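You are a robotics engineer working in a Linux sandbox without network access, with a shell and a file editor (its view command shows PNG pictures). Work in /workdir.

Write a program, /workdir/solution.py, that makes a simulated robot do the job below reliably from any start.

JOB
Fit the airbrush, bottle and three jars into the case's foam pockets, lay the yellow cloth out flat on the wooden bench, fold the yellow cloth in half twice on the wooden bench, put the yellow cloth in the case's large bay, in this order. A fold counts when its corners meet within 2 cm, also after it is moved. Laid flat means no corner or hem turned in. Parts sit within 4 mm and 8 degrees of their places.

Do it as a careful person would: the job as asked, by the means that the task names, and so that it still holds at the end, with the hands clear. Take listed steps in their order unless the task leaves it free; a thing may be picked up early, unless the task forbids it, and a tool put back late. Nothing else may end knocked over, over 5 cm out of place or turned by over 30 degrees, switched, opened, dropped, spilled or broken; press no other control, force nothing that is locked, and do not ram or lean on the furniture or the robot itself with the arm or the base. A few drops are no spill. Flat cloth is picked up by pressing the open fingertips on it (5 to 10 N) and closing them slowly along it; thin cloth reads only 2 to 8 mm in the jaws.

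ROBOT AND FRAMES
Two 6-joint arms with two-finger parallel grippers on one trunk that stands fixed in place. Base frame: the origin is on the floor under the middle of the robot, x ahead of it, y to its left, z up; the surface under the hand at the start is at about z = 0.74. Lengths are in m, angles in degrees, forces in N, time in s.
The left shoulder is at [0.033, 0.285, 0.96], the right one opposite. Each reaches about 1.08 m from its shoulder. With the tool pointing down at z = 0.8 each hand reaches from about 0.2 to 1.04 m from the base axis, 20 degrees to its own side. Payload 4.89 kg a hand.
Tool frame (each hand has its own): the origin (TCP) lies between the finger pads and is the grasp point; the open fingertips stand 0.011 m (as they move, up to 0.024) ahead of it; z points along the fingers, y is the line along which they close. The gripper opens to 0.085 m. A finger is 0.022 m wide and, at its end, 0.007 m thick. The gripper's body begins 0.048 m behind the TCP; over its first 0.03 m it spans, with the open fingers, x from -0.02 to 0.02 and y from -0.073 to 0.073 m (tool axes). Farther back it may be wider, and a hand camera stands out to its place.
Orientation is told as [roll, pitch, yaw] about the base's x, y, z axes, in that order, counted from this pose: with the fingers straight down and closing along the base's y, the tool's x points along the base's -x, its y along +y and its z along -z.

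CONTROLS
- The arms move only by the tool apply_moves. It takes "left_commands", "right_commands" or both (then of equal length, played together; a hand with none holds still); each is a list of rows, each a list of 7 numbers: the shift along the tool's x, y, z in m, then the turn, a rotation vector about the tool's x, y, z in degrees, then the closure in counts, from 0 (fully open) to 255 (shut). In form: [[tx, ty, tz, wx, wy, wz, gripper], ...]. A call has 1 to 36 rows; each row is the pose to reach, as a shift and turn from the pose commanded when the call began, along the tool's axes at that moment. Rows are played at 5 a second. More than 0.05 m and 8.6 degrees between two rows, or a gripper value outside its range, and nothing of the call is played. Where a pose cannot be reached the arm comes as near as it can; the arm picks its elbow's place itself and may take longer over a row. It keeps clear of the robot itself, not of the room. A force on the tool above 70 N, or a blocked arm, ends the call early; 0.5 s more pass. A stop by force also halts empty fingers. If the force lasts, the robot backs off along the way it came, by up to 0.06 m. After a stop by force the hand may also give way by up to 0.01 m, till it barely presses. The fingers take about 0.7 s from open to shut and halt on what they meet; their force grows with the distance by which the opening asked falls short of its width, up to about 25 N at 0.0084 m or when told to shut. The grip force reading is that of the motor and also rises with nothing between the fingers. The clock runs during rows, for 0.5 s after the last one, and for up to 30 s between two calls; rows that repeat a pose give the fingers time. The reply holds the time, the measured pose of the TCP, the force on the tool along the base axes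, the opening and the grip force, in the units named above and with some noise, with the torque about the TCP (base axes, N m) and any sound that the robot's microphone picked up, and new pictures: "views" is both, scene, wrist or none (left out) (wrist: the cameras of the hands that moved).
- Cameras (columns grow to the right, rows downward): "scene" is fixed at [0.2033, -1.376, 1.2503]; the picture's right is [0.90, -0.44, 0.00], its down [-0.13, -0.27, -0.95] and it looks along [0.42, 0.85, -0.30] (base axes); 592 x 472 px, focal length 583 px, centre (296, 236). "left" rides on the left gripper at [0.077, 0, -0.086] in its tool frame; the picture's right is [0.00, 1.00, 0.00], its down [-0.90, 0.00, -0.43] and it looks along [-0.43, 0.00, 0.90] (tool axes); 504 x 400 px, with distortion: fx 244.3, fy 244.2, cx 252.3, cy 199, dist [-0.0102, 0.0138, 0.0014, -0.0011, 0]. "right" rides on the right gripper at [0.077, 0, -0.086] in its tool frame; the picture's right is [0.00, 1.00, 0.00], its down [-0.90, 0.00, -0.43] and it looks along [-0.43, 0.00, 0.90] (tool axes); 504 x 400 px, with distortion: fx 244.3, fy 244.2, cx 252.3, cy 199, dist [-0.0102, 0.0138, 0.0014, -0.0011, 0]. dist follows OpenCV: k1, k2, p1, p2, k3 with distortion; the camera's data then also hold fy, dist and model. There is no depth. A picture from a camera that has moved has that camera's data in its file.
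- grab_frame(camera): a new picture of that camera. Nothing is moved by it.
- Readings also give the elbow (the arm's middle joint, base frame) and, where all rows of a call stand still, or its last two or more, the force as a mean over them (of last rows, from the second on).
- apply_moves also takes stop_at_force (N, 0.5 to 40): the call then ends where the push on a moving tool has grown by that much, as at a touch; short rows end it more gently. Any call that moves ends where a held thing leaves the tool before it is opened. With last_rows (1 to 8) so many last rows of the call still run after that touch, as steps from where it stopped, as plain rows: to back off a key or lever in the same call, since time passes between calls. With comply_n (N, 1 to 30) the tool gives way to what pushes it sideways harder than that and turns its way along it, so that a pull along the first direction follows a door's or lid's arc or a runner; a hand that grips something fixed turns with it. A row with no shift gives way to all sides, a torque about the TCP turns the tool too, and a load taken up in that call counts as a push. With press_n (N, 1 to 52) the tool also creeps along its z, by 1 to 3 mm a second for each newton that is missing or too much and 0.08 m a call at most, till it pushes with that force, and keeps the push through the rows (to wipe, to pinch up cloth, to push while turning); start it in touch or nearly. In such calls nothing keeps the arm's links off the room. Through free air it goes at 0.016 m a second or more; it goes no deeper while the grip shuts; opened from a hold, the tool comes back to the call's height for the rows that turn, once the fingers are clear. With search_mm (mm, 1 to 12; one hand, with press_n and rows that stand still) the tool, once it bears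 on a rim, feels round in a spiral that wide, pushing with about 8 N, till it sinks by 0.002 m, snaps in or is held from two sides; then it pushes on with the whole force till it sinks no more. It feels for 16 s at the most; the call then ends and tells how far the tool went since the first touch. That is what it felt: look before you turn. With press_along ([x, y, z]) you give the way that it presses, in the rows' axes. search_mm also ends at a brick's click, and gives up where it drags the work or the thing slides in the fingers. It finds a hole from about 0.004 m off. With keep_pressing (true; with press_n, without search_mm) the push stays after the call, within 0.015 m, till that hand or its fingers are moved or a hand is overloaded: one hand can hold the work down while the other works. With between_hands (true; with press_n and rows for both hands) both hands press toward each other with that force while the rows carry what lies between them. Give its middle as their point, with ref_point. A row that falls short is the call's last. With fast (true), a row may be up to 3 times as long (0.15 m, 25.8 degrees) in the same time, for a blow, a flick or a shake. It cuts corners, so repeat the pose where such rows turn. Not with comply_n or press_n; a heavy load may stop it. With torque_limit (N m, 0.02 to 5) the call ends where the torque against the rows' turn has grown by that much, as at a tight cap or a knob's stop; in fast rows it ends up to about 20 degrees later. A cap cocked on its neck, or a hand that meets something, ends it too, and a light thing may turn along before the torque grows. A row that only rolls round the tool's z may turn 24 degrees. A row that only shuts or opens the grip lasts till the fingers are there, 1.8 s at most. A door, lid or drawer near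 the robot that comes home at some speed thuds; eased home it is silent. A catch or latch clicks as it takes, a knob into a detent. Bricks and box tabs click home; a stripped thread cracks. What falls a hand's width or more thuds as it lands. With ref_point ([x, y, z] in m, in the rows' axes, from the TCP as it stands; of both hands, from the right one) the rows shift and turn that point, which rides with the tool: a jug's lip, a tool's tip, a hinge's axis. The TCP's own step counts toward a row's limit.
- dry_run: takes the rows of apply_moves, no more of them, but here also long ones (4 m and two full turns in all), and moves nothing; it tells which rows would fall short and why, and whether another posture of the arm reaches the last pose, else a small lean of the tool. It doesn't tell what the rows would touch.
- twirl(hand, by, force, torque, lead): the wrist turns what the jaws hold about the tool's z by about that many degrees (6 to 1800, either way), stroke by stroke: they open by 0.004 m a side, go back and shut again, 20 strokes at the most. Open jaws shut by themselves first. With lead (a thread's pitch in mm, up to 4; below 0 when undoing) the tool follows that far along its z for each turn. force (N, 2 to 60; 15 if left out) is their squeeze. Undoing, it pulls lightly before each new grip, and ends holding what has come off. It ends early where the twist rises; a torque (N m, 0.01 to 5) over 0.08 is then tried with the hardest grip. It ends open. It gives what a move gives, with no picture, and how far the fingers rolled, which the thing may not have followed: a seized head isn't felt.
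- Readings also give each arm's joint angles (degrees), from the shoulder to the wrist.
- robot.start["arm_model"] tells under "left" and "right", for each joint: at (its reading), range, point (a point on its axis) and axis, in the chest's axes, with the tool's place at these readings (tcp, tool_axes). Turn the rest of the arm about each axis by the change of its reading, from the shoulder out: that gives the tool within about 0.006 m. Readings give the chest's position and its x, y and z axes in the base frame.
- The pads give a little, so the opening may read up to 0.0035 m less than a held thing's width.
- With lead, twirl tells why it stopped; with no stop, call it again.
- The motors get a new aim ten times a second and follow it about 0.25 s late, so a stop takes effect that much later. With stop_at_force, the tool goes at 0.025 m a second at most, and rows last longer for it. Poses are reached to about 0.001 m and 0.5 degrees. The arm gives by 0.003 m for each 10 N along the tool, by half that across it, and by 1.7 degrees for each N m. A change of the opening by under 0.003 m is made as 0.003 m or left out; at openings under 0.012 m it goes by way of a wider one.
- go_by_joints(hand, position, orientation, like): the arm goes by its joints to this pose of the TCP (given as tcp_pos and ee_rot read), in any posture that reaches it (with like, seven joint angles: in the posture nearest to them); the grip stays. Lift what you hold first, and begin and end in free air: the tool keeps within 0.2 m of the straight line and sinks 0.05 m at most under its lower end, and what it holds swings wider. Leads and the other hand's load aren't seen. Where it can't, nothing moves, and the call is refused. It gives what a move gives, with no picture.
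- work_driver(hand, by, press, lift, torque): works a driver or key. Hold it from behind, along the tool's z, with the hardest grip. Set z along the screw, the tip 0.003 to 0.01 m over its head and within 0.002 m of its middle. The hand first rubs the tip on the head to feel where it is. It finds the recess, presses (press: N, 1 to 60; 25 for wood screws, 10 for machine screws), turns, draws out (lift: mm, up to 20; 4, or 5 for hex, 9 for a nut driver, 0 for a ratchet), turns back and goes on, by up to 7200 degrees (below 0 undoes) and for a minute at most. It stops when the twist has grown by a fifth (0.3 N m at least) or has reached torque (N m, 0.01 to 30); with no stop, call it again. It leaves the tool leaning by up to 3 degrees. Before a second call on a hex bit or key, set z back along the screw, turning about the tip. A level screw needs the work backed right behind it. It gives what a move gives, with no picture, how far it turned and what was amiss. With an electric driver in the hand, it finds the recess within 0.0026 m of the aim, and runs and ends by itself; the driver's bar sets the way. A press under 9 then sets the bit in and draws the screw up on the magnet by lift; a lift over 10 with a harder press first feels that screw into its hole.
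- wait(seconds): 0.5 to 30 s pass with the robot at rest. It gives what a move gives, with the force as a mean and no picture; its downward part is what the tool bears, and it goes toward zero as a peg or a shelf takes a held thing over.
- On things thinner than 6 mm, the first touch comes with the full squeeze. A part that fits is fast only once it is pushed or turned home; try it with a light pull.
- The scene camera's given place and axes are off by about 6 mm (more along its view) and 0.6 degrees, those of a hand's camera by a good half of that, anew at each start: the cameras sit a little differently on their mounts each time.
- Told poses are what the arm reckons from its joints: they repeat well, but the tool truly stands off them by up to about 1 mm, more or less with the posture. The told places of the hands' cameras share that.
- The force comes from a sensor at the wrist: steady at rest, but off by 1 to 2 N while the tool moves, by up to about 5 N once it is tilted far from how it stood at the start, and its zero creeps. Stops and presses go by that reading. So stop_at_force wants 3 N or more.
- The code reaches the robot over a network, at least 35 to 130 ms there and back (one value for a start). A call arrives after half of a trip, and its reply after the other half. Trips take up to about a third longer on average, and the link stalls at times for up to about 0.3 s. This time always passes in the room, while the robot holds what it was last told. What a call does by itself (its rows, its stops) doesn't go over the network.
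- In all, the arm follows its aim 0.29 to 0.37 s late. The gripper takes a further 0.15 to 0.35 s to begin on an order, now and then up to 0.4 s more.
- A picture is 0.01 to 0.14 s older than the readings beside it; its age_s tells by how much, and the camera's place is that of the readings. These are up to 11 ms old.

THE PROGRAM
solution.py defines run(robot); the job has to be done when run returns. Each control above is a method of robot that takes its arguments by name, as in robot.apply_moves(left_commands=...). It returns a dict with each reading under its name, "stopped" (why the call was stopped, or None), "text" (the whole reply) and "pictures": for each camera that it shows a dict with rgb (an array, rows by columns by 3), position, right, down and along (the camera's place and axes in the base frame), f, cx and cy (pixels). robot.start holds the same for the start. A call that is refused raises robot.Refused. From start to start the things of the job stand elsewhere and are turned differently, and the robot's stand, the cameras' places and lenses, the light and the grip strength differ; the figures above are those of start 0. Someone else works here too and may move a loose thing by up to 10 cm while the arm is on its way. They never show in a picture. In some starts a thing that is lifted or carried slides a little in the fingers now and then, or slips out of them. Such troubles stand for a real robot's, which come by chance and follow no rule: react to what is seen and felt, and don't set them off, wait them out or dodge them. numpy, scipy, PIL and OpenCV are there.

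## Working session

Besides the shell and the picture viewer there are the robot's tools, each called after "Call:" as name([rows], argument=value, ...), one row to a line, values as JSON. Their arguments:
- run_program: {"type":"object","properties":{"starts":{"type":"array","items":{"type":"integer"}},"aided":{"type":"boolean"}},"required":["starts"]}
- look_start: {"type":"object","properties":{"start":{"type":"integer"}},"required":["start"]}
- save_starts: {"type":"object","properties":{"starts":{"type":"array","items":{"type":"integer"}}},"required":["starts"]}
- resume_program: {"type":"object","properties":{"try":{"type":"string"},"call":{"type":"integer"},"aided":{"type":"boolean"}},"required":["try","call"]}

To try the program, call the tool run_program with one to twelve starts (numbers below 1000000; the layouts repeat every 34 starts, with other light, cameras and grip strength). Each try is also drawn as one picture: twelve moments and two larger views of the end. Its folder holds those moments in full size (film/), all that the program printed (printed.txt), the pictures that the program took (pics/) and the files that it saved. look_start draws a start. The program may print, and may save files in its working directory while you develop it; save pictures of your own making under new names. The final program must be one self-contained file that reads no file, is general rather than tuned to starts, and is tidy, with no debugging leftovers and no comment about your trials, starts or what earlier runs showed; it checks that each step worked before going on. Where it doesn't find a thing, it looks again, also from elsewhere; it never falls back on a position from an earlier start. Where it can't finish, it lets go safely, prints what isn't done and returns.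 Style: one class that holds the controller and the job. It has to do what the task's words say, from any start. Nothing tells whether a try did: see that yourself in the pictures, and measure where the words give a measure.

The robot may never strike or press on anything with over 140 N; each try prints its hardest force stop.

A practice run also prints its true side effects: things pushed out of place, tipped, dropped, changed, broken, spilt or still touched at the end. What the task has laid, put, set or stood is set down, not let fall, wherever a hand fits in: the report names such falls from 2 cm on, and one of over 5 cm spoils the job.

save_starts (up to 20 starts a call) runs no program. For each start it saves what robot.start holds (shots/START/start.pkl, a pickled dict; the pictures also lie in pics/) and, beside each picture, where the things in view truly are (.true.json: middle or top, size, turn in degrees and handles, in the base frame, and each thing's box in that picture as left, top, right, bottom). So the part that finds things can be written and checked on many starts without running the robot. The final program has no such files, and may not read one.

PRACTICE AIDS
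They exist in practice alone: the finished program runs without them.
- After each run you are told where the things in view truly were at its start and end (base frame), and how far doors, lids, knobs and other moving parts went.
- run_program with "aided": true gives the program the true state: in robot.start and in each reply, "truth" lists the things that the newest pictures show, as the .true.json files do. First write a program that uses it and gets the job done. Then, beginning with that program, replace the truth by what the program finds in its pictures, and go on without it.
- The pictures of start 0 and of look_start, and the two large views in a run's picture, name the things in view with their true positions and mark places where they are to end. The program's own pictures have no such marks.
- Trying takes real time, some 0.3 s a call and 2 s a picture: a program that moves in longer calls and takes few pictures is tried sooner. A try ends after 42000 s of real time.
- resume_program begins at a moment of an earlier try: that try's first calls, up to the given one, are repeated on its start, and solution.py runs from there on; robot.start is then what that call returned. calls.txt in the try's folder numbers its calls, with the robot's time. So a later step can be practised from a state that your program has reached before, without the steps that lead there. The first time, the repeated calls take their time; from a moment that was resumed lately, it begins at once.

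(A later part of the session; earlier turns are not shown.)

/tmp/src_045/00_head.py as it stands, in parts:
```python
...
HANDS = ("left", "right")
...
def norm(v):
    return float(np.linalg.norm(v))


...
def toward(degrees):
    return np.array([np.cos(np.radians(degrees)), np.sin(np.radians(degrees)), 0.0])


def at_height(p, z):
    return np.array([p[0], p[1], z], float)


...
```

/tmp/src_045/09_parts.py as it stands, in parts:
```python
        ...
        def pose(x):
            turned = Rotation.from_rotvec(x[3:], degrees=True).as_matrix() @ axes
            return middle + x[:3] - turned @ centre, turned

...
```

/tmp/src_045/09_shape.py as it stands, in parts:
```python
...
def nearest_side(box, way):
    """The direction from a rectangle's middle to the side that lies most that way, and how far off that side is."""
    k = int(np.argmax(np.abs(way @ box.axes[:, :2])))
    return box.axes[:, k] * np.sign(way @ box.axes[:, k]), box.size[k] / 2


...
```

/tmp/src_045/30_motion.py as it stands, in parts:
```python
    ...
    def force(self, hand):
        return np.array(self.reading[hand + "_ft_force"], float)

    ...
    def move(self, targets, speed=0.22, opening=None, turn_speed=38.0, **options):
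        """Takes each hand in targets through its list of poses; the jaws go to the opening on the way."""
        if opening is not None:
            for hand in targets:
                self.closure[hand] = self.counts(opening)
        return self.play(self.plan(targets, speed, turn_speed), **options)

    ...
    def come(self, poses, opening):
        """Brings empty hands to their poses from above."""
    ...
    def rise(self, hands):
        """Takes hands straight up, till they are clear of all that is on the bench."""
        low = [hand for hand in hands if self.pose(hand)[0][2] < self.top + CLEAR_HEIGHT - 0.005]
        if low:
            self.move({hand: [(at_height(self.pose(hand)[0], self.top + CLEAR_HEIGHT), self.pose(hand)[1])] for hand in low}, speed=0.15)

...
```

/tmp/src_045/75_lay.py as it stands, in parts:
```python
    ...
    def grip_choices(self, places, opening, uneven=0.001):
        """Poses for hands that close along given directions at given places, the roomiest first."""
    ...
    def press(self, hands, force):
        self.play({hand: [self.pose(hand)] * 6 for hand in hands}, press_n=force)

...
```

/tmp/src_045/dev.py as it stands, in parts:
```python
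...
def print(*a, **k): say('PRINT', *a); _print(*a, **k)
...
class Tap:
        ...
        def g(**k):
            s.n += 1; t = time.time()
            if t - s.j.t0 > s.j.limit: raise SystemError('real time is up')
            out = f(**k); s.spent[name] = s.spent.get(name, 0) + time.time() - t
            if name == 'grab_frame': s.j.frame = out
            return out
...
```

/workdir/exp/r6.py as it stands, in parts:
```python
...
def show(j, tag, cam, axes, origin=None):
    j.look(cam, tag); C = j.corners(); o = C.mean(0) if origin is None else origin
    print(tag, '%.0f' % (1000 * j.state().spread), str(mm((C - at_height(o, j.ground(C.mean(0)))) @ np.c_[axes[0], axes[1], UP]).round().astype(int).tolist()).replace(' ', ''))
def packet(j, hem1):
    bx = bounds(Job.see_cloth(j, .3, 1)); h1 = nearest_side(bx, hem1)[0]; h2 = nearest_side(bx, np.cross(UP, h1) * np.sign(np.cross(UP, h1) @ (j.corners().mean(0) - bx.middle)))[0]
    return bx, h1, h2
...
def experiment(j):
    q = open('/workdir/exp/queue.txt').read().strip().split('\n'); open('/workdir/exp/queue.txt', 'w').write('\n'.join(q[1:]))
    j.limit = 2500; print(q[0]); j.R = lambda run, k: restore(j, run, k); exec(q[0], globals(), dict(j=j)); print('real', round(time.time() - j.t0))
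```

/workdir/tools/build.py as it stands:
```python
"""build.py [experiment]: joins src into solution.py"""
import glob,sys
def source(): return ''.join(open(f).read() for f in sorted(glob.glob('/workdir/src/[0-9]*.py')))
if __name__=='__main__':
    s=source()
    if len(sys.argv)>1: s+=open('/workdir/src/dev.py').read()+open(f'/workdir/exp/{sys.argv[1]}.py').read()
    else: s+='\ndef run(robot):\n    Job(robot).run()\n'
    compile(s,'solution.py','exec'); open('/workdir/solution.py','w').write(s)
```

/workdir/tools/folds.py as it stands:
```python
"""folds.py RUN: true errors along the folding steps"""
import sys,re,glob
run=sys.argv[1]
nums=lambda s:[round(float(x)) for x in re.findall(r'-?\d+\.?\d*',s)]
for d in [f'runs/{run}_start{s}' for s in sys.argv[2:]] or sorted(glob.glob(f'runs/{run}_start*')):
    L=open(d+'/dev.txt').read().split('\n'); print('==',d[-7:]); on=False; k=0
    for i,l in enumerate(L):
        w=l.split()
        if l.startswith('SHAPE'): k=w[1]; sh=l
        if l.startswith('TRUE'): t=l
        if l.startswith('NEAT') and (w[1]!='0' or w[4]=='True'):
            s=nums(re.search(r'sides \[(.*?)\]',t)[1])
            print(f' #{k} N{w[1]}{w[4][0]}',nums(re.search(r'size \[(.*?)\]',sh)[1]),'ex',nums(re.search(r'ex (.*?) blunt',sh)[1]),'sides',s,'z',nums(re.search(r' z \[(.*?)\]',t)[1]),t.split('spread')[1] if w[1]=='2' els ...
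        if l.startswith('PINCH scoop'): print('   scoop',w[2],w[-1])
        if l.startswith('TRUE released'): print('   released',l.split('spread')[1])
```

```bash
cd /workdir; cat src/dev.py exp/c8.py exp/r6.py exp/queue.txt; cat src/60_space.py
```

```text
import pickle, time, sys, os, json
LOG = open('dev.txt', 'w', buffering=1)
PK = open('log2.pkl', 'wb')
_print = print
def say(*a): _print(*a, file=LOG)
def print(*a, **k): say('PRINT', *a); _print(*a, **k)
np.set_printoptions(precision=4, suppress=True, linewidth=200)
mm = lambda v: np.round(1000 * np.asarray(v, float), 1)
class Tap:
    def __init__(s, robot, job): s.r, s.j, s.start, s.Refused, s.n = robot, job, robot.start, robot.Refused, 0; s.spent = {}
    def __getattr__(s, name):
        f = getattr(s.r, name)
        def g(**k):
            s.n += 1; t = time.time()
            if t - s.j.t0 > s.j.limit: raise SystemError('real time is up')
            out = f(**k); s.spent[name] = s.spent.get(name, 0) + time.time() - t
            if name == 'grab_frame': s.j.frame = out
            return out
        return g
class Dev(Job):
    def __init__(s, robot):
        s.log = []; s.t0 = time.time(); s.limit = 1800
        super().__init__(Tap(robot, s))
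        s.T = robot.start.get('truth')
    def look(s, camera, tag=''):
        v = super().look(camera)
        s.T = s.frame.get('truth', s.T)
        v.index = len(s.log); tag = tag or ' '.join(sys._getframe(k).f_code.co_name for k in (1, 2, 3) if sys._getframe(k).f_code.co_name[0] != '<')
        tag = tag.replace('look ', '')
        pic = {k: x for k, x in s.frame['pictures'][camera].items() if k != 'rgb'}
        e = dict(cam=camera, tag=tag, pic=pic, truth=s.frame.get('truth'), mount=s.mount[camera], wood=s.wood.get(camera), call=s.robot.n,
                 reading={k: x for k, x in s.reading.items() if k not in ('pictures', 'text', 'arm_model', 'truth')})
        s.log.append(tag); pickle.dump(e, PK); PK.flush()
        say('  look', v.index, camera, tag, 'call', s.robot.n)
        return v
    def play(s, poses, closures=None, **o):
        lee = s.leeway(poses)
        ok = super().play(poses, closures, **o)
        r = s.reading
        say('   [%d %.0f/%.0f]' % (s.robot.n, r['clock'], time.time() - s.t0), ' | '.join(f"{h[0]} {r[h+'_tcp_pos']} {r[h+'_ee_rot']} w={r[h+'_gripper_width']} F={r[h+'_ft_force']}" + (f" T={r[h+'_torque']}" if 'press_n' in o else '') for h in poses), sys._getframe(1).f_code.co_name, sys._getframe(2).f_code.co_name, 'lee %.3f' % lee, (r['stopped'] or '')[:70],
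              *[l[:200] for l in r['text'].split('\n') if 'out of reach' in l or 'sound' in l or 'heard' in l or 'search' in l])
        return ok
    def true(s, name):
        return [o for o in (s.T or []) if o['name'] == name]
    def versus(s, part):
        T = s.true({'jar': 'mixing jar', 'bottle': 'cleaner bottle', 'airbrush': 'airbrush'}[part.kind.name]); m = middle_of(part)
        txt = f'{part.kind.name} {getattr(part,"score",0):.2f} at {m.round(3)} tilt {degrees_between(part.R[:,2],UP):.0f}'
        if T:
            o = min(T, key=lambda o: norm(m - o['centre'])); txt += f' err {mm(m - o["centre"])} true tilt {o["tilt"]}'
        return txt
    def inspect(s, point):
        f = super().inspect(point); say('INSPECT', point.round(3), [s.versus(p) for p in f]); return f
    def search_parts(s, n):
        super().search_parts(n); say('SEARCH', n, [s.versus(p) for p in s.parts])
    def note_case(s, views, guess, *tries):
        ok = super().note_case(views, guess, *tries); T = s.true('airbrush case')
        say('CASE', ok, *([s.case[0], heading(s.case[1][:, 0])] if ok else []), *([mm(s.case[0][:2] - T[0]['centre'][:2]), round(wrap(heading(s.case[1][:, 0]) - T[0]['yaw']), 1)] if T and ok else [])); return ok
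    def take(s, part, grip):
        say('TAKE', s.versus(part), grip.hand, 'slant', grip.slant, 'gap %.3f' % grip.gap); super().take(part, grip); say('TOOK', s.opening(grip.hand))
    def lower(s, hand, pose):
        d = super().lower(hand, pose); say('LOWER', mm(d), s.force(hand)); return d
    def misfit(s, index, views):
        part = super().misfit(index, views); say('SITS', index, part and s.versus(part)); return part
    def stands_empty(s, index, views):
        e = super().stands_empty(index, views)
        if e: say('EMPTY', index)
        return e
    def corners(s):
        c = s.true('yellow cloth')
        return np.array(c[0]['own_corners']) if c and 'own_corners' in c[0] else None
    def state(s):
        """true measures: sides, diagonals, pair gaps, spread"""
        C = s.corners()
        if C is None: return None
        d = lambda i, k: norm(C[i] - C[k]); sides = np.array([d(i, (i + 1) % 4) for i in range(4)]); diag = np.array([d(0, 2), d(1, 3)])
        pairs = min(sides[[0, 2]], sides[[1, 3]], key=max)
        return Record(C=C, sides=sides, diag=diag, pairs=pairs, spread=max(*sides, *diag), open=s.true('yellow cloth')[0].get('lies_open'))
    def tell(s, tag):
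        t = s.state()
        if t: say('TRUE', tag, 'open', t.open, 'sides', mm(t.sides).round(), 'diag', mm(t.diag).round(), 'z', mm(t.C[:, 2] - .74).round(), 'spread %.0f' % (1000 * t.spread), *([mm(t.C - [*t.C.mean(0)[:2], .74]).round().astype(int).tolist()] if t.spread < .08 else []))
    def near(s, hands):
        C = s.corners()
        if C is None: return ''
        out = []
        for h in hands:
            p, R = s.pose(h); k = int(np.linalg.norm(C - p, axis=1).argmin()); out.append(f'{h[0]} c{k} {mm((C[k] - p) @ R).round()} w={mm(s.opening(h))}')
        return ' | '.join(out)
    def see_cloth(s, *a, **k):
        sh = super().see_cloth(*a, **k); b = bounds(sh)
        say('SHAPE', len(s.log) - 1, 'area %.2f sure %.2f' % (sh.area / CLOTH_SIDE ** 2, sh.sure.mean()), 'size', mm(b.size), 'ex %.1f lack %.1f' % (1000 * b.excess, 1000 * b.lack), 'blunt', mm(b.blunt),
            'tips', [(round(t.angle), round(1000 * t.flaw)) for t in tips(sh)])
        say('FREE %.0f' % (1000 * s.free(sh.rim).min())); s.tell('seen'); return sh
    def find_tip(s, holder):
        t = super().find_tip(holder); C = s.corners(); p, R = s.pose(holder)
        say('TIP', holder, 'len %.3f miss %.3f' % (t.length, t.miss), 'grip', mm(t.grip).round(), 'along %.0f' % heading(t.along), *(['true', mm((C[C[:, 2].argmin()] - p) @ R).round(), s.near([holder])] if C is not None else [])); return t
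    def take_tip(s, holder, tip):
        ok = super().take_tip(holder, tip); say('TOOKTIP', ok, [mm(s.opening(h)) for h in HANDS]); return ok
    def stretch(s):
        super().stretch(); say('STRETCH %.3f' % s.span())
    def pinch(s, grips, opening, force=8):
        ok = super().pinch(grips, opening, force); s.look(list(grips)[-1], 'pinched')
        say('PINCH', sys._getframe(1).f_code.co_name, ok, [(h[0], mm(g[0][:2]).round().tolist(), round(heading(g[1][:, 1]))) for h, g in grips.items()], s.near(grips) or ['w=%.1f' % mm(s.opening(h)) for h in grips]); return ok
    def scoop(s, stands, out, layers):
        ok = super().scoop(stands, out, layers); w = ['w=%.1f' % mm(s.opening(h)) for h in stands]
        for h in stands: s.look(h, 'scooped'); s.rel('scooped', h)
        say('PINCH', 'scoop', ok, [(h[0], mm(g[0][:2]).round().tolist()) for h, g in stands.items()], 'out %.0f' % heading(out), *w); return ok
    def rel(s, tag, hand):
        C = s.corners(); p, R = s.pose(hand)
        if C is not None: say('REL', tag, hand, 'w', mm(s.opening(hand)), mm((C - p) @ R).round().tolist(), 'spread %.0f' % (1000 * s.state().spread))
    def pat(s, place, out, slide):
        h = min(HANDS, key=lambda hand: norm(s.pose(hand)[0] - place)); s.rise(HANDS); s.look(h, 'released'); s.tell('released'); super().pat(place, out, slide)
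    def plan_stow(s, box, spines):
        plan = super().plan_stow(box, spines)
        if sys._getframe(1).f_code.co_name == 'stow': say('STOW', plan and (list(plan.stands), 'way %.0f out %.0f' % (heading(plan.way), heading(plan.out))))
        return plan
    def drag(s, lay):
        say('DRAG', sys._getframe(1).f_code.co_name, list(lay.hold), 'end', lay.end[:2], 'out %.0f swing %.0f lean %d gap %.3f' % (lay.out, lay.swing, lay.lean, getattr(lay, 'gap', 0)))
        s.why = sys._getframe(1).f_code.co_name; super().drag(lay)
        if s.why != 'open_out': s.look(list(lay.hold)[0], 'dragged'); s.tell('dragged')
    def carry_to(s, goals):
        ok = super().carry_to(goals)
        if sys._getframe(1).f_code.co_name == 'drag' and s.why == 'fold_once': s.look('scene', 'hanging'); s.tell('hanging')
        return ok
    def land(s, hands, back=0.0):
        super().land(hands, back); s.look(hands[0], 'landed')
    def smooth_out(s, out):
        say('SMOOTH outer_only False'); super().smooth_out(out)
    def tug(s, side, *a):
        m = s.cloth_at; ok = super().tug(side, *a); say('TUG', ok, 'way %.0f led %.0f fault %.0f by %.0f' % (heading(-side.inward), heading(s.led), 1000 * side.fault, 1000 * norm(s.cloth_at - m)), 'place' * bool(a)); return ok
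    def draw_flat(s, shape):
        ok = super().draw_flat(shape); d = ok and s.drawn[-1]
        say('DRAW', ok, *(['way %.0f led %.0f' % (heading(d.way), heading(s.led)), 'aside', mm(d.aside @ np.cross(UP, d.way)), 'by', [round(1000 * norm(e.shift)) for e in d.ends], 'F', [s.force(h)[2] for h in HANDS]] if ok else [])); return ok
    def spread(s, corners, shape, depth, *a):
        say('SIDES', [(round(heading(-x.inward)), round(1000 * x.fault)) for x in s.best_sides(shape)], 'try', round(heading(corners['left'].p + corners['right'].p - 2 * shape.middle)), 'lengthwise' * any(a))
        return super().spread(corners, shape, depth, *a)
    def push(s, name, away):
        m = s.boxes[name].middle; super().push(name, away); say('PUSH', name, mm(s.boxes[name].middle - m))
    def cloth(s, cam='scene', tag=''):
        s.look(cam, tag); c = s.true('yellow cloth')[0]
        say('CLOTH', tag, {k: c[k] for k in c if k not in ('name', 'box', 'corners')})
        return np.array(c['own_corners'])
    def save(s):
        say('TIME', round(time.time() - s.t0), {k: round(v) for k, v in s.robot.spent.items()}, 'cpu', round(time.process_time()), 'pictures', len(s.log))
        import resource; say('MEM', resource.getrusage(0).ru_maxrss // 1000)


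def run(robot):
    j = Dev(robot)
    try:
        experiment(j)
    except Exception as e:
        import traceback; say(traceback.format_exc()); print('ERR', repr(e)[:120])
    finally:
        j.save()

import traceback
_neat = neat
def neat(shape, folds, slack):
    seen, t = _neat(shape, folds, slack), JOB.state()
    good = bool(t) and [np.abs(t.sides - .33).max() < .009 and np.abs(t.diag - .4667).max() < .016, t.pairs.max() < .02, t.spread < .025][folds]
    say('NEAT', folds, round(slack, 2), 'seen', seen, 'true', good)
    return seen
def experiment(j):
    global JOB; JOB = j; j.limit = 8400
    j.calibrate()
    try: j.pack()
    except Trouble as t:
        print('pack failed', t); j.put_down()
        for k, part in enumerate(j.parts): j.boxes[f'part{k}'] = part_box(part)
    print('packed', round(j.reading['clock']), round(time.time() - j.t0))
    for k in range(3):
        try:
            if k == 0: j.make_room()
            j.put_cloth_away(); break
        except (SystemError, Trouble): raise
        except Exception: say(traceback.format_exc()); print('bug'); j.put_down()
    t = j.state(); print('stowed', round(j.reading['clock']), round(time.time() - j.t0), t and mm(t.spread))
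    try: j.check_all()
    except Trouble as t: print('check', t)
    j.put_down(); j.travel(j.others_parked({}), brisk=True)

def restore(j, run, upto):
    f = open(f'/workdir/runs/{run}/log2.pkl', 'rb'); L = []
    try:
        while 1: L.append(pickle.load(f))
    except EOFError: pass
    T = {}
    for e in L[:upto + 1]:
        if e['wood'] is not None: j.wood[e['cam']] = e['wood']; j.mount[e['cam']] = e['mount']
        T.update({o['name']: o for o in e['truth'] or []})
    b = T['wooden bench']['top']; j.bench = Record(near=b[0] - .395, far=b[0] + .395, left=b[1] + .595, right=b[1] - .595)
    o = T['airbrush case']; j.case = at_height(o['centre'], .74), turn(UP, o['yaw']); j.boxes = {'case': box_at(j.case[0], o['yaw'], CASE_SIZE, .74 + CASE_SIZE[2])}
    o = T['airbrush board']; j.boxes['board'] = box_at(o['centre'], o['yaw'], BOARD_SIZE, .748); j.boxes['shirt'] = box_at([b[0] + .11, b[1] + .387], 0, [.25, .26], .792, .1)
    j.packed = set(range(5)); j.note_packed(); j.cloth_at = at_height(T['yellow cloth']['centre'], .74); j.why = 'fold'; j.T = list(T.values())
def show(j, tag, cam, axes, origin=None):
    j.look(cam, tag); C = j.corners(); o = C.mean(0) if origin is None else origin
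    print(tag, '%.0f' % (1000 * j.state().spread), str(mm((C - at_height(o, j.ground(C.mean(0)))) @ np.c_[axes[0], axes[1], UP]).round().astype(int).tolist()).replace(' ', ''))
def packet(j, hem1):
    bx = bounds(Job.see_cloth(j, .3, 1)); h1 = nearest_side(bx, hem1)[0]; h2 = nearest_side(bx, np.cross(UP, h1) * np.sign(np.cross(UP, h1) @ (j.corners().mean(0) - bx.middle)))[0]
    return bx, h1, h2
def stow(j, side='side', d=.064, gap=.01, thick=.0033, most=7, force=11, off=.047, flip=False, lean=0, front=.023, rel='pin', low=.008, drop=.034, past=.006, back=.085,
         wide=.024, fwd=.08, hem1=toward(90), pats=(), apex=None, pics=False, hands=HANDS, h=.011, shy=.005, h2=.026, rows=9, least=.003, turns=(0, 180)):
    bx, a1, a2 = packet(j, hem1); way, aside = {'side': (a1, a2), 'end': (a2, a1), 'fold': (-a1, a2), 'spine': (-a2, a1)}[side]
    half, half_w = nearest_side(bx, way)[1], nearest_side(bx, aside)[1]; across = (half_w - off) * aside; depth = 2 * half - d
    layers = Record(inset=d, opening=d + gap, thick=thick, lean=most, force=force, held=0)
    bay = j.case[0] + j.case[1] @ BAY_MIDDLE; line = np.linspace(bx.middle, bay, 20)
    high = max(t.top for t in j.boxes.values() if outside(t, line).min() < 0.14) - j.top + depth + 0.04
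    up = [(-0.3 * depth, 0.7 * depth), (-0.7 * depth, depth), (-0.7 * depth, high)]
    down = [(-depth - back, high, 0), (-depth - back, depth + 0.035, 0), (-depth - back + .035, depth + 0.005, 0), (-depth, depth - 0.012, 0), (past, drop, lean), (0, low + .004, lean)]
    found = []
    for hand, half_turn in itertools.product(hands, turns):
        swing = wrap(heading(j.case[1][:, 0]) + half_turn - heading(way)); frame = turn(UP, swing); out = frame @ way * (-1 if flip else 1)
        end = bay + (BAY_SIZE[0] / 2 - front - d) * out + frame @ (across - shy * aside)
        for st in j.stands({hand: bx.middle + (half - d) * way + across}, way, layers.opening):
            ends = {hand: (end, frame @ st[hand][1])}
            peel = [j.edge_poses(moved(st, x * way), way, z, 0) for x, z in up]
            lay = [{hand: on_edge(end + x * out + z * UP, ends[hand][1], out, l)} for x, z, l in down]
            room = j.leeway_through(peel + lay + ([j.edge_poses(moved(ends, fwd * out), -out, h2, -lean, wide)] if rel == 'slip' else []))
            say('OPTION', hand, half_turn, round(swing), round(room, 3))
            if room > least: found.append((abs(swing) - 2000 * min(room, .012), hand, st, peel, lay, ends, out, frame))
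    _, hand, st, peel, lay, ends, out, frame = min(found, key=lambda e: e[0]); end = ends[hand][0]; A = out, frame @ aside
    Job.scoop(j, st, way, layers); print(hand, 'w', mm(j.opening(hand)), 'out %.0f' % heading(out))
    if pics: show(j, 'scooped', hand, (way, aside))
    j.through(peel, speed=.12)
    if pics: show(j, 'hanging', 'scene', (way, aside))
    j.through(lay[:2], speed=.13, turn_speed=30); j.through(lay[2:-1], speed=.1); j.through(lay[-1:], speed=.05)
    corner = end + (d if side in ('side', 'end') else -depth) * out + off * A[1]
    if pics: show(j, 'laid', hand, A, corner)
    if rel == 'pin': j.press([hand], 4); j.rub({hand: (d + gap - .004) / 2 * out}, (0, d + gap - .004), 4, 6); j.rise([hand])
    if rel == 'open': j.release([hand], out)
    if rel == 'withdraw':
        rows = [(0, lean, wide / 3), (0, lean, 2 * wide / 3)] + [(0, lean, wide)] * 3 + [(t * fwd, np.interp(t, [0, .8], [lean, 0]), wide) for t in np.linspace(0, 1, 9)[1:]]
        steps = [j.edge_poses(moved(ends, x * out), -out, h, -l, o) for x, l, o in rows]
        say('ROOM', [round(j.hand_room(hand, s[hand], wide, case_boxes(j.case)), 4) for s in steps])
        j.play(per_hand(steps), {hand: [j.counts(o) for x, l, o in rows]}, stop_at_force=None or 30) if 0 else j.play(per_hand(steps), {hand: [j.counts(o) for x, l, o in rows]}); j.rise([hand])
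    if rel == 'slip':
        plan = [(0, h, wide / 3), (0, h, 2 * wide / 3)] + [(0, h, wide)] * 2 + [(t * fwd, np.interp(t, [0, .4], [h, h2]), wide) for t in np.linspace(0, 1, rows)[1:]]
        steps = [j.edge_poses(moved(ends, x * out), -out, z, -lean, o) for x, z, o in plan]
        say('ROOM', [round(float(j.hand_room(hand, s[hand], wide, case_boxes(j.case))), 4) for s in steps])
        cut = 4 + rows // 2 if pics else 0
        for a, b in ((0, cut), (cut, 99)):
            if b: j.play(per_hand(steps[a:b]), {hand: [j.counts(o) for x, z, o in plan[a:b]]})
            if b and b < 99: show(j, 'halfway', hand, A, corner)
        j.rise([hand])
    show(j, 'let go', hand, A, corner); j.A, j.corner, j.hand = A, corner, hand
    if apex:
        pull, side_pull, inset, f = apex; p = corner - (2 * half - inset) * out - (2 * half_w - inset) * A[1]; shift = -pull * out - side_pull * A[1]
        g = [g for yaw in (90, 45, 135, 0, 20, 160) for g in j.grip_choices({hand: (p, turn(UP, yaw) @ unit(out + A[1]))}, 0.0, .009)][0]; j.touch_down(g, 0.0, f); j.rub({hand: shift}, (0, 0), f, 7); j.rise([hand]); j.corner = corner + shift
        show(j, 'tugged', hand, A, j.corner)
    for inside, slide in pats:
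        Job.pat(j, j.corner - inside * out - .047 * A[1], out, slide); show(j, 'patted', hand, A, j.corner)
    j.cloth_at = at_height(bay, .74); sh = Job.see_cloth(j, .3, 1); bx = bounds(sh)
    print('stowed %.0f' % (1000 * j.state().spread), mm(bx.size).round(), 'ex %.0f lack %.0f' % (1000 * bx.excess, 1000 * bx.lack), j.in_bay(sh), mm((bx.middle - bay) @ np.c_[A]).round())
FLIP = dict(flip=True, lean=35, rel='withdraw', front=.05, low=.012, drop=.03, past=-.01, pats=[(.012, .025)])
SLIP = dict(rel='slip', lean=45, low=.012, drop=.03, past=-.004, h=.014, h2=.026, wide=.026, fwd=.07, front=.035, least=-.016)
def experiment(j):
    q = open('/workdir/exp/queue.txt').read().strip().split('\n'); open('/workdir/exp/queue.txt', 'w').write('\n'.join(q[1:]))
    j.limit = 2500; print(q[0]); j.R = lambda run, k: restore(j, run, k); exec(q[0], globals(), dict(j=j)); print('real', round(time.time() - j.t0))
    # ------------------------------------------------------------------ room on the bench

    def free(self, points, lowest=0.0, edge=True):
        """Level distance of points from the bench's ends and from all that stands higher than so much on it."""
        x, y = points[..., 0], points[..., 1]
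        gaps = [self.bench.far - x, self.bench.left - y, y - self.bench.right] + [x - self.bench.near] * edge
        return np.min(gaps + [outside(box, points) for box in self.boxes.values() if box.top > self.top + lowest], axis=0)

    def free_map(self, lowest=0.0, edge=True):
        """The same as free, as a function that is quick for very many points."""
        table = self.free(np.moveaxis(np.mgrid[0:1.3:0.003, -0.9:0.9:0.003], 0, -1), lowest, edge)
        return lambda points: table[tuple(np.moveaxis(np.clip(np.rint((points[..., :2] + [0, 0.9]) / 0.003), 0, np.array(table.shape) - 1).astype(int), -1, 0))]

    def bench_grid(self, step):
        x, y = np.mgrid[max(self.bench.near, 0.3):1.0:step, -0.45:0.55:step]
        return np.column_stack([x.ravel(), y.ravel(), np.full(x.size, self.top)])

    def within_reach(self, hand, points, nearest=0.33, farthest=0.88):
        span = np.linalg.norm((points - self.arms[hand].base)[..., :2], axis=-1)
        return (span > nearest) & (span < farthest)

    def note_packed(self):
        self.boxes.update({index: part_box(self.place_of(index)) for index in self.packed})

    def push(self, name, away):
        """Slides the board or the case a little, square to its sides; the case is pushed from within its bay."""
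        box = self.boxes[name]
        axes = turn(UP, box.yaw)
        side = int(np.argmax(np.abs(away @ axes)))
        way = axes[:, side] * np.sign(away @ axes[:, side])
        distance = min(MOST_PUSH - norm(box.middle - self.homes[name]), box.middle[1] - box.half @ np.abs(axes[1, :2]) - self.bench.right)
        if name == "case":
            wall = axes @ BAY_MIDDLE @ way + BAY_SIZE[side] / 2
        else:
            wall = -box.half[side]
        opening = 0.04 if name == "case" else 0.075
        for hand in sorted(HANDS, key=lambda hand: norm(box.middle - self.arms[hand].base)):
            for grips in self.grip_choices({hand: (box.middle + (wall - 0.021) * way, np.cross(UP, way))}, opening, uneven=0.009):
                p, R = lifted(grips[hand], 0.0025)
                if distance > 0.008 and self.room(hand, p + (0.01 + distance) * way, R) > -0.02:
                    self.come({hand: (p + 0.03 * UP, R)}, opening)
                    self.go(hand, p, speed=0.025, stop_at_force=6)
                    start = self.pose(hand)[0]
                    self.shift([hand], (0.01 + distance) * way, speed=0.02, stop_at_force=25)
                    box.middle = box.middle + max((self.pose(hand)[0] - start) @ way - 0.01, 0) * way
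                    self.shift([hand], -0.01 * way, speed=0.05)
                    self.rise([hand])
                    return

    def make_room(self):
        """Widens the space between the board and the case, where the cloth wouldn't lie free in it."""
        self.note_packed()
        grips = self.abreast(np.array([0.55, 0.0, self.top + 0.3]), CLOTH_SIDE - 2 * SIDE_IN)
        for name, other, wanted in (("board", "case", 0.025), ("case", "board", 0.015)):
            lay = self.plan_spread([(grips, 0), (grips, 180)], 0.27)
            if "board" in self.boxes and (lay is None or lay.gap < wanted):
                self.push(name, self.boxes[name].middle - self.boxes[other].middle)
                self.case = at_height(self.boxes["case"].middle, self.top), self.case[1]
                self.survey()
                self.note_packed()
```

```bash
cd /workdir; cat >> exp/r6.py <<'EOF'
def probes(j, corner, h1, h2, overlaps, hand=None, f=4):
    out = []; hand = hand or min(HANDS, key=lambda h: abs(norm(corner - j.arms[h].base) - .6)); first = True
    for a, b in overlaps:
        p = corner + (.007 - a / 1000) * h1 + (.011 - b / 1000) * h2
        if first: g = j.grip_choices({hand: (p, h1)}, 0.0, .009)[0]; R = g[hand][1]; z0 = g[hand][0][2]; j.come({hand: (at_height(p, z0 + .03), R)}, 0.0); first = False
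        j.move({hand: [(at_height(j.pose(hand)[0], z0 + .022), R), (at_height(p, z0 + .022), R), (at_height(p, z0 + .008), R)]}, speed=.06)
        j.press([hand], f); z1 = j.pose(hand)[0][2]; f1 = j.force(hand)[2]; j.press([hand], f)
        out.append((a, b, round(1000 * (z1 - z0), 1), round(f1, 1), round(1000 * (j.pose(hand)[0][2] - z0), 1), round(j.force(hand)[2], 1)))
    j.rise([hand]); print(str([tuple(map(float, o)) for o in out]).replace(' ', '').replace('.0,', ','))
OV = [(40, 40), (6, 6), (10, 10), (14, 14), (18, 18), (6, 20), (20, 6), (-10, 10), (40, 40)]
def probe_packet(j):
    bx, a1, a2 = packet(j, toward(90)); c = bx.middle + nearest_side(bx, a1)[1] * a1 + nearest_side(bx, a2)[1] * a2
    show(j, 'before', 'scene', (a1, a2), c); probes(j, c, a1, a2, OV); show(j, 'after', 'scene', (a1, a2), c)
EOF
python3 - <<'EOF'
s=open('/workdir/exp/r6.py').read()
i=s.index('def experiment(j):'); k=s.index('def probes(')
s=s[:i]+s[k:]+s[i:k]
open('/workdir/exp/r6.py','w').write(s)
EOF
echo "j.R('045_start86',91); probe_packet(j); stow(j, front=.02, apex=(.038,.012,.008,5), shy=-.004, turns=[0]); bx=bounds(Job.see_cloth(j,.3,1)); a1,a2=[nearest_side(bx,a) for a in j.A]; c=bx.middle+a1[0]*a1[1]+a2[0]*a2[1]; show(j,'bay','scene',(a1[0],a2[0]),c); probes(j,c,a1[0],a2[0],OV[:5],j.hand); show(j,'bay','scene',(a1[0],a2[0]),c)" > exp/queue.txt
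sed -i 's/exec(q\[0\], globals(), dict(j=j))/exec(q[0], dict(globals(), j=j))/' exp/r6.py
python3 tools/build.py r6; cp exp/queue.txt /tmp/q.txt; timeout 300 python3 tools/dry6.py 045_start86 91 2>&1 | tail; cp /tmp/q.txt exp/queue.txt; cat tools/dry6.py
```

```text
[(40,40,8,-0.3,8,-0.3),(6,6,8,-0.3,8,-0.3),(10,10,8,-0.3,8,-0.3),(14,14,8,-0.3,8,-0.3),(18,18,8,-0.3,8,-0.3),(6,20,8,-0.3,8,-0.3),(20,6,8,-0.3,8,-0.3),(-10,10,8,-0.3,8,-0.3),(40,40,8,-0.3,8,-0.3)]
after 10 [[-9,-13,1],[-4,-8,8],[-6,-11,4],[-4,-9,2]]
right w 2.0 out -173
let go 10 [[-274,348,1],[-279,353,8],[-276,352,4],[-278,354,2]]
tugged 10 [[-236,360,1],[-241,365,8],[-238,364,4],[-240,366,2]]
stowed 10 [169.  31.] ex 3 lack 4 False [-90. 302.]
bay 10 [[-158,-9,1],[-163,-4,8],[-160,-5,4],[-162,-4,2]]
[(40,40,8,-0.6,8,-0.6),(6,6,8,-0.6,8,-0.6),(10,10,8,-0.6,8,-0.6),(14,14,8,-0.6,8,-0.6),(18,18,8,-0.6,8,-0.6)]
bay 10 [[-158,-9,1],[-163,-4,8],[-160,-5,4],[-162,-4,2]]
ok
"""dry6.py RUN_START LOOK: runs the queue's lines on a stand-in that always shows that look"""
import sys,os,pickle,traceback
sys.path.insert(0,'/workdir/tools'); import lib; from fake import Fake
run,k=sys.argv[1],int(sys.argv[2]); e=lib.log(run)[k]; os.makedirs('/tmp/dry6',exist_ok=True); os.chdir('/tmp/dry6')
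G={}; exec(open('/workdir/solution.py').read(),G)
pic={**e['pic'],'rgb':e['pic']['rgb']}
class F(Fake):
    def grab_frame(s,camera): return dict(pictures={camera:pic},truth=e['truth'],text='',stopped=None)
class J(G['Dev']):
    def look(s,camera,tag=''):
        s.T=e['truth']; s.log.append(tag); return G['add_colours'](G['remounted'](G['as_view'](pic),e['mount']),e['wood']) if 0 else s.view
for line in open('/workdir/exp/queue.txt').read().strip().split('\n'):
    r=F(int(run.split('start')[1])%34); r.r.update(e['reading']); r.start.update(e['reading']); j=J(r); j.limit=999
    j.wood[e['cam']]=e['wood']; j.mount[e['cam']]=e['mount']; j.view=G['Job'].look(j,e['cam']); j.R=lambda run,k:G['restore'](j,run,k)
    try: exec(line,G,dict(j=j)); print('ok')
    except Exception: print(traceback.format_exc()[-400:])
os.system("grep -E 'OPTION|ROOM|lee -' dev.txt | sed -E 's/.*\\] ([a-z_]+ [a-z_<>]+ lee)/\\1/' | cut -c1-170")
```

```bash
cd /workdir; cat exp/queue.txt; grep -c "def probes" solution.py; ls runs | tail -3
```

```text
j.R('045_start86',91); probe_packet(j); stow(j, front=.02, apex=(.038,.012,.008,5), shy=-.004, turns=[0]); bx=bounds(Job.see_cloth(j,.3,1)); a1,a2=[nearest_side(bx,a) for a in j.A]; c=bx.middle+a1[0]*a1[1]+a2[0]*a2[1]; show(j,'bay','scene',(a1[0],a2[0]),c); probes(j,c,a1[0],a2[0],OV[:5],j.hand); show(j,'bay','scene',(a1[0],a2[0]),c)
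1
052_start86
053_start86
054_start86
```

Call:
resume_program(try="045_start86", call=423, aided=true)

```text
start 86: the program ran to its end; ended at 926 s after 91 calls; force stops 0; side effects: none; picture: runs/055_start86/film.png
truly, at the start (base frame, m): airbrush case middle [0.619, -0.172, 0.755], turned -172.0 degrees; airbrush middle [0.528, 0.446, 0.755], turned -66.0 degrees; mixing jar middle [0.611, 0.467, 0.771], turned -44.0 degrees; mixing jar middle [0.69, 0.508, 0.771], turned -143.0 degrees; mixing jar middle [0.592, 0.564, 0.771], turned 2.0 degrees; cleaner bottle middle [0.699, 0.422, 0.79], turned 12.0 degrees; yellow cloth middle [0.684, 0.16, 0.763], its own corners [[0.663, 0.143, 0.741], [0.71, 0.026, 0.76], [0.729, 0.264, 0.764], [0.687, 0.293, 0.741]], 24% lying open; wooden bench top [0.795, 0.145, 0.74], turned -90.0 degrees; case's large bay top [0.627, -0.237, 0.744], turned -172.0 degrees; airbrush board middle [0.588, 0.474, 0.744], turned -66.0 degrees; teal club t-shirt middle [0.897, 0.532, 0.784], its own corners (two of the hem, then the upper outer ends) [[0.803, 0.524, 0.743], [0.908, 0.551, 0.742], [0.816, 0.404, 0.752], [0.828, 0.592, 0.741]], the middle of its top edge [1.007, 0.501, 0.744], 12% lying open
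truly, at the end (base frame, m): airbrush case middle [0.626, -0.209, 0.755], turned -172.0 degrees; airbrush middle [0.613, -0.079, 0.759], turned -172.0 degrees; mixing jar middle [0.704, -0.132, 0.775], turned 113.0 degrees; mixing jar middle [0.594, -0.146, 0.775], turned 29.0 degrees; mixing jar middle [0.649, -0.139, 0.775], turned 160.0 degrees; cleaner bottle middle [0.534, -0.152, 0.794], turned -176.0 degrees; yellow cloth middle [0.66, -0.279, 0.75], its own corners [[0.57, -0.229, 0.745], [0.56, -0.234, 0.748], [0.557, -0.229, 0.746], [0.558, -0.234, 0.745]], 25% lying open; wooden bench top [0.795, 0.145, 0.74], turned -90.0 degrees; case's large bay top [0.634, -0.274, 0.744], turned -172.0 degrees; airbrush board middle [0.573, 0.508, 0.744], turned -66.0 degrees; hut roof middle [0.718, -0.595, 0.772], turned -90.0 degrees; end wall middle [0.79, -0.595, 0.776], turned -90.0 degrees
j.R('045_start86',91); probe_packet(j); stow(j, front=.02, apex=(.038,.012,.008,5), shy=-.004, turns=[0]); bx=bounds(Job.see_cloth(j,.3,1)); a1,a2=[nearest_side(bx,a) for a in j.A]; c=bx.middle+a1[0]*a1[1]+a2[0]*a2[1]; show(j,'bay','scene',(a1[0],a2[0]),c); probes(j,c,a1[0],a2[0],OV[:5],j.hand); show(j,'bay','scene',(a1[0],a2[0]),c)
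before 10 [[-10,-14,1],[-5,-8,8],[-6,-12,4],[-4,-10,2]]
[(40,40,4.9,4.4,4.9,4.4),(6,6,-0.2,6.7,-0.1,3.1),(10,10,1.8,5.2,1.7,4.7),(14,14,3.5,4.4,3.6,3.0),(18,18,4.1,3.8,4.1,4.0),(6,20,2.5,4.3,2.5,4.4),(20,6,0.1,6,0.1,4.3),(-10,10,0.3,5.2,0.3,3.3),(40,40,5.1,3.6,5.1,3.7)]
after 10 [[-10,-14,1],[-2,-8,5],[-6,-12,4],[-4,-10,2]]
right w 8.1 out -173
let go 14 [[-29,-14,1],[-17,-10,7],[-20,-11,3],[-20,-12,1]]
tugged 13 [[-2,-26,1],[8,-30,7],[8,-28,2],[11,-30,1]]
stowed 13 [169. 163.] ex 3 lack 9 True [-32. -10.]
bay 13 [[-9,-7,1],[1,-9,7],[2,-7,2],[4,-8,1]]
[(40,40,4.5,4.9,4.7,2.8),(6,6,1.3,4.3,1.3,4.4),(10,10,3.4,4.8,3.5,3.7),(14,14,4.4,3.7,4.2,5.2),(18,18,4.2,4.1,4.2,4.7)]
bay 13 [[-8,-6,1],[3,-8,4],[4,-2,2],[5,-7,1]]
real 746
```

```bash
cd /workdir; timeout 100 python3 tools/folds.py 045 | cut -c1-230
```

```text
== start69
 #102 N0T [331, 333] ex [4, 7] sides [326, 332, 328, 324] z [1, 1, 12, 8] 
 #106 N1T [337, 169] ex [5, 3] sides [10, 333, 12, 329] z [1, 5, 12, 1] 
   scoop True w=6.5
   released  14 [[-8, -3, 8], [5, 2, 5], [2, 4, 4], [2, -2, 1]]
 #109 N2T [169, 171] ex [3, 2] sides [14, 3, 7, 12] z [8, 5, 4, 1]  14 [[-8, -3, 8], [4, 2, 5], [2, 4, 4], [2, -2, 1]]
   scoop True w=8.9
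   released  18 [[1, 6, 22], [5, -3, 14], [-2, -2, 6], [-3, 0, 5]]
 #114 N2T [169, 166] ex [8, 10] sides [13, 8, 9, 12] z [15, 6, 5, 5]  13 [[0, 2, 15], [4, -6, 6], [3, 2, 5], [-6, 0, 5]]
== start71
 #106 N0T [334, 333] ex [2, 5] sides [333, 332, 329, 331] z [5, 1, 1, 1] 
 #110 N1T [339, 166] ex [3, 5] sides [335, 19, 333, 6] z [1, 6, 2, 1] 
   scoop True w=6.2
   released  18 [[-8, 0, 13], [6, -8, 4], [1, 8, 2], [0, 0, 18]]
 #113 N2T [168, 171] ex [4, 3] sides [18, 18, 16, 9] z [12, 3, 2, 16]  18 [[-7, 0, 12], [6, -9, 3], [1, 8, 2], [1, 1, 16]]
   scoop True w=8.6
   released  44 [[-11, -3, 14], [28, -11, 5], [-5, 9, 5], [-12, 4, 14]]
 #118 N2T [168, 173] ex [3, 5] sides [44, 44, 10, 8] z [11, 5, 5, 13]  46 [[-12, -2, 11], [30, -12, 5], [-8, 10, 5], [-12, 6, 13]]
== start74
 #76 N0T [331, 330] ex [4, 4] sides [334, 336, 327, 331] z [1, 1, 1, 1] 
 #80 N1F [349, 161] ex [4, 16] sides [337, 31, 334, 25] z [1, 1, 1, 3] 
 #103 N0T [328, 331] ex [6, 6] sides [328, 333, 330, 324] z [1, 2, 1, 3] 
 #107 N1T [335, 168] ex [2, 3] sides [337, 4, 331, 13] z [2, 1, 2, 6] 
   scoop True w=6.7
   released  13 [[4, -6, 7], [-2, 0, 1], [-2, 4, 2], [0, 2, 4]]
 #110 N2T [166, 169] ex [3, 3] sides [10, 3, 3, 11] z [7, 1, 2, 4]  12 [[3, -7, 7], [-2, 0, 1], [-2, 3, 2], [0, 3, 4]]
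   scoop True w=7.9
   released  15 [[-2, 0, 16], [2, 9, 5], [1, -6, 5], [-1, -3, 7]]
 #115 N2T [166, 169] ex [6, 6] sides [15, 20, 5, 5] z [9, 5, 5, 5]  20 [[-2, 0, 9], [8, 11, 5], [-1, -7, 5], [-4, -3, 5]]
== start76
 #114 N0T [333, 330] ex [4, 4] sides [330, 326, 325, 328] z [1, 7, 1, 13] 
 #118 N1T [338, 168] ex [12, 8] sides [332, 18, 327, 39] z [1, 1, 2, 16] 
   scoop True w=3.6
   released  68 [[2, -3, 10], [-5, 14, 1], [-24, 17, 1], [27, -28, 1]]
 #121 N2F [168, 180] ex [6, 23] sides [20, 19, 66, 32] z [5, 1, 2, 1]  66 [[3, -4, 5], [-5, 14, 1], [-24, 17, 2], [26, -26, 1]]
 #160 N0T [331, 333] ex [6, 6] sides [331, 326, 334, 330] z [1, 1, 4, 1] 
 #164 N1T [168, 334] ex [3, 4] sides [5, 336, 5, 332] z [3, 1, 1, 1] 
   scoop True w=7.2
   released  13 [[-1, 4, 3], [3, 1, 1], [-4, -4, 11], [3, -1, 10]]
 #167 N2T [168, 164] ex [3, 5] sides [5, 12, 8, 9] z [3, 1, 10, 10]  12 [[-1, 4, 3], [3, 1, 1], [-4, -4, 10], [3, 0, 10]]
   scoop True w=7.2
   released  17 [[-2, -4, 5], [-6, 0, 5], [2, 6, 17], [6, -2, 17]]
 #172 N2T [164, 167] ex [10, 14] sides [17, 19, 6, 7] z [15, 5, 19, 18]  19 [[3, 2, 15], [-10, -1, 5], [2, 2, 19], [4, -4, 18]]
== start77
 #101 N0T [334, 334] ex [2, 3] sides [331, 336, 331, 330] z [5, 1, 1, 10] 
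 #105 N1T [168, 336] ex [3, 3] sides [336, 3, 331, 12] z [1, 2, 3, 12] 
   scoop True w=6.2
   released  14 [[4, -2, 14], [-2, -1, 1], [-4, 2, 2], [2, 2, 3]]
 #108 N2T [171, 171] ex [4, 7] sides [10, 4, 6, 6] z [8, 1, 3, 4]  10 [[4, -1, 8], [-3, -2, 1], [-3, 1, 3], [2, 3, 4]]
   scoop True w=8.2
   released  21 [[-8, 1, 13], [10, -4, 5], [2, 1, 6], [-4, 1, 6]]
 #113 N2T [168, 170] ex [6, 7] sides [41, 28, 9, 10] z [20, 5, 5, 10]  41 [[-12, 0, 20], [26, -3, 5], [-2, 1, 5], [-10, 1, 10]]
== start78
 #86 N0T [334, 326] ex [6, 7] sides [323, 330, 328, 335] z [3, 1, 1, 1] 
 #90 N1T [335, 165] ex [4, 4] sides [332, 8, 337, 10] z [6, 1, 1, 3] 
   scoop True w=4.0
   released  26 [[-5, 0, 3], [3, 10, 2], [-2, 6, 1], [3, -16, 8]]
 #93 N2T [167, 168] ex [2, 4] sides [11, 6, 20, 18] z [3, 2, 1, 7]  24 [[-5, 1, 3], [3, 9, 2], [-2, 5, 1], [3, -14, 7]]
   scoop True w=6.5
   released  23 [[-7, -1, 9], [0, 1, 7], [0, 2, 5], [8, -2, 26]]
 #98 N2T [165, 164] ex [6, 6] sides [2, 9, 18, 22] z [6, 5, 5, 20]  22 [[-7, 0, 6], [-6, 2, 5], [3, 3, 5], [9, -4, 20]]
== start80
 #94 N0T [332, 331] ex [4, 4] sides [325, 337, 329, 327] z [2, 1, 1, 1] 
 #98 N1F [344, 165] ex [8, 15] sides [338, 36, 336, 24] z [1, 3, 1, 2] 
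 #121 N0T [328, 334] ex [4, 5] sides [328, 330, 327, 333] z [1, 3, 1, 1] 
 #125 N1T [340, 164] ex [3, 8] sides [335, 16, 334, 12] z [1, 2, 2, 4] 
   scoop False w=2.3
 #127 N1T [336, 165] ex [4, 9] sides [332, 16, 328, 14] z [2, 2, 2, 4] 
   scoop False w=2.3
 #129 N1T [335, 165] ex [4, 10] sides [332, 16, 328, 14] z [1, 2, 2, 3] 
   scoop True w=3.1
   released  27 [[6, 2, 20], [-4, -7, 2], [-14, 5, 2], [12, 0, 6]]
 #132 N2T [174, 173] ex [4, 7] sides [13, 16, 27, 10] z [8, 1, 2, 4]  27 [[4, 2, 8], [-3, -6, 1], [-13, 6, 2], [13, 0, 4]]
   scoop True w=6.8
   released  22 [[2, 0, 18], [0, -2, 5], [-6, 10, 11], [4, -8, 5]]
 #137 N2F [169, 166] ex [6, 24] sides [15, 14, 19, 13] z [19, 5, 6, 7]  20 [[-2, -4, 19], [2, -2, 5], [-3, 12, 6], [3, -6, 7]]
 #161 N0T [324, 331] ex [8, 6] sides [322, 328, 332, 320] z [1, 1, 1, 10] 
 #165 N1T [169, 331] ex [3, 6] sides [7, 333, 8, 331] z [2, 2, 4, 1] 
   scoop True w=3.6
   released  109
 #168 N2T [170, 167] ex [2, 3] sides [105, 7, 7, 100] z [31, 7, 3, 1]  105
   scoop True w=6.5
   released  80
 #173 N2T [168, 168] ex [5, 5] sides [80, 8, 22, 57] z [26, 9, 8, 11]  80 [[24, -44, 26], [-18, 22, 9], [-14, 14, 8], [8, 8, 11]]
== start82
 #97 N0T [334, 329] ex [4, 8] sides [334, 322, 330, 330] z [4, 1, 1, 4] 
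 #101 N1T [336, 166] ex [4, 4] sides [7, 333, 7, 336] z [4, 2, 1, 7] 
   scoop True w=7.2
   released  15 [[-5, 2, 4], [-2, -2, 2], [7, 0, 12], [0, 0, 5]]
 #104 N2T [167, 170] ex [3, 3] sides [5, 11, 8, 6] z [4, 2, 10, 5]  13 [[-5, 2, 4], [-2, -1, 2], [6, -1, 10], [0, 0, 5]]
   scoop True w=7.2
   released  30 [[-3, 9, 9], [-3, -4, 5], [9, -6, 32], [-3, 2, 12]]
 #109 N2T [166, 166] ex [7, 8] sides [19, 23, 17, 6] z [5, 5, 24, 9]  23 [[2, 8, 5], [-6, -9, 5], [5, -2, 24], [0, 4, 9]]
== start84
 #145 N0T [332, 331] ex [6, 7] sides [327, 329, 323, 323] z [22, 10, 1, 1] 
 #146 N0T [333, 333] ex [7, 5] sides [332, 331, 331, 333] z [2, 9, 1, 1] 
 #150 N1T [336, 169] ex [4, 4] sides [320, 29, 332, 4] z [1, 1, 3, 3] 
   scoop True w=3.2
   released  49 [[-5, 10, 1], [20, -25, 25], [-11, 5, 10], [-4, 11, 3]]
 #153 N2T [173, 170] ex [2, 4] sides [44, 44, 11, 2] z [1, 24, 9, 2]  44 [[-4, 8, 1], [18, -22, 24], [-11, 6, 9], [-3, 8, 2]]
   scoop True w=7.2
   released  53 [[-1, -3, 6], [18, 18, 44], [-13, -10, 11], [-5, -4, 5]]
 #158 N2T [169, 169] ex [4, 3] sides [29, 39, 18, 9] z [5, 32, 5, 5]  39 [[4, 0, 5], [8, 9, 32], [-8, -14, 5], [-4, 4, 5]]
== start86
 #84 N0T [330, 333] ex [7, 7] sides [323, 332, 328, 332] z [1, 1, 1, 1] 
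 #88 N1T [338, 168] ex [4, 5] sides [333, 6, 333, 8] z [2, 1, 2, 5] 
   scoop True w=6.0
   released  9 [[-2, -4, 1], [2, 1, 8], [0, 0, 4], [1, 2, 2]]
 #91 N2T [172, 170] ex [4, 6] sides [10, 5, 4, 7] z [1, 8, 4, 2]  10 [[-3, -4, 1], [2, 1, 8], [-1, 0, 4], [1, 2, 2]]
   scoop True w=7.5
   released  20 [[-11, 0, 5], [6, 1, 16], [3, -1, 11], [1, -1, 6]]
 #96 N2T [166, 167] ex [7, 6] sides [25, 5, 3, 21] z [5, 19, 16, 13]  25 [[-15, 1, 5], [6, 2, 19], [4, -2, 16], [4, -2, 13]]
== start89
== start91
 #94 N0T [333, 335] ex [3, 3] sides [333, 334, 334, 336] z [1, 1, 3, 5] 
 #98 N1T [339, 168] ex [4, 3] sides [336, 4, 334, 9] z [1, 1, 3, 6] 
   scoop True w=13.3
   released  178
 #101 N2F [172, 211] ex [31, 33] sides [160, 4, 14, 176] z [1, 1, 3, 1]  176
 #138 N0T [333, 336] ex [2, 4] sides [331, 338, 331, 332] z [6, 3, 1, 1] 
 #142 N1T [338, 168] ex [3, 3] sides [8, 337, 8, 333] z [1, 4, 10, 7] 
   scoop True w=8.0
   released  14 [[6, -3, 13], [-2, 2, 8], [-5, 3, 7], [0, -2, 4]]
 #145 N2T [168, 171] ex [2, 2] sides [9, 4, 8, 9] z [10, 7, 6, 3]  12 [[6, -2, 10], [-1, 2, 7], [-4, 4, 6], [0, -2, 3]]
   scoop True w=7.2
   released  16 [[-2, 3, 11], [-3, -4, 9], [-1, -7, 5], [5, 8, 5]]
 #150 N2T [166, 168] ex [3, 4] sides [7, 2, 19, 15] z [8, 6, 5, 6]  19 [[-4, 3, 8], [-4, -4, 6], [-3, -6, 5], [10, 8, 6]]
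```

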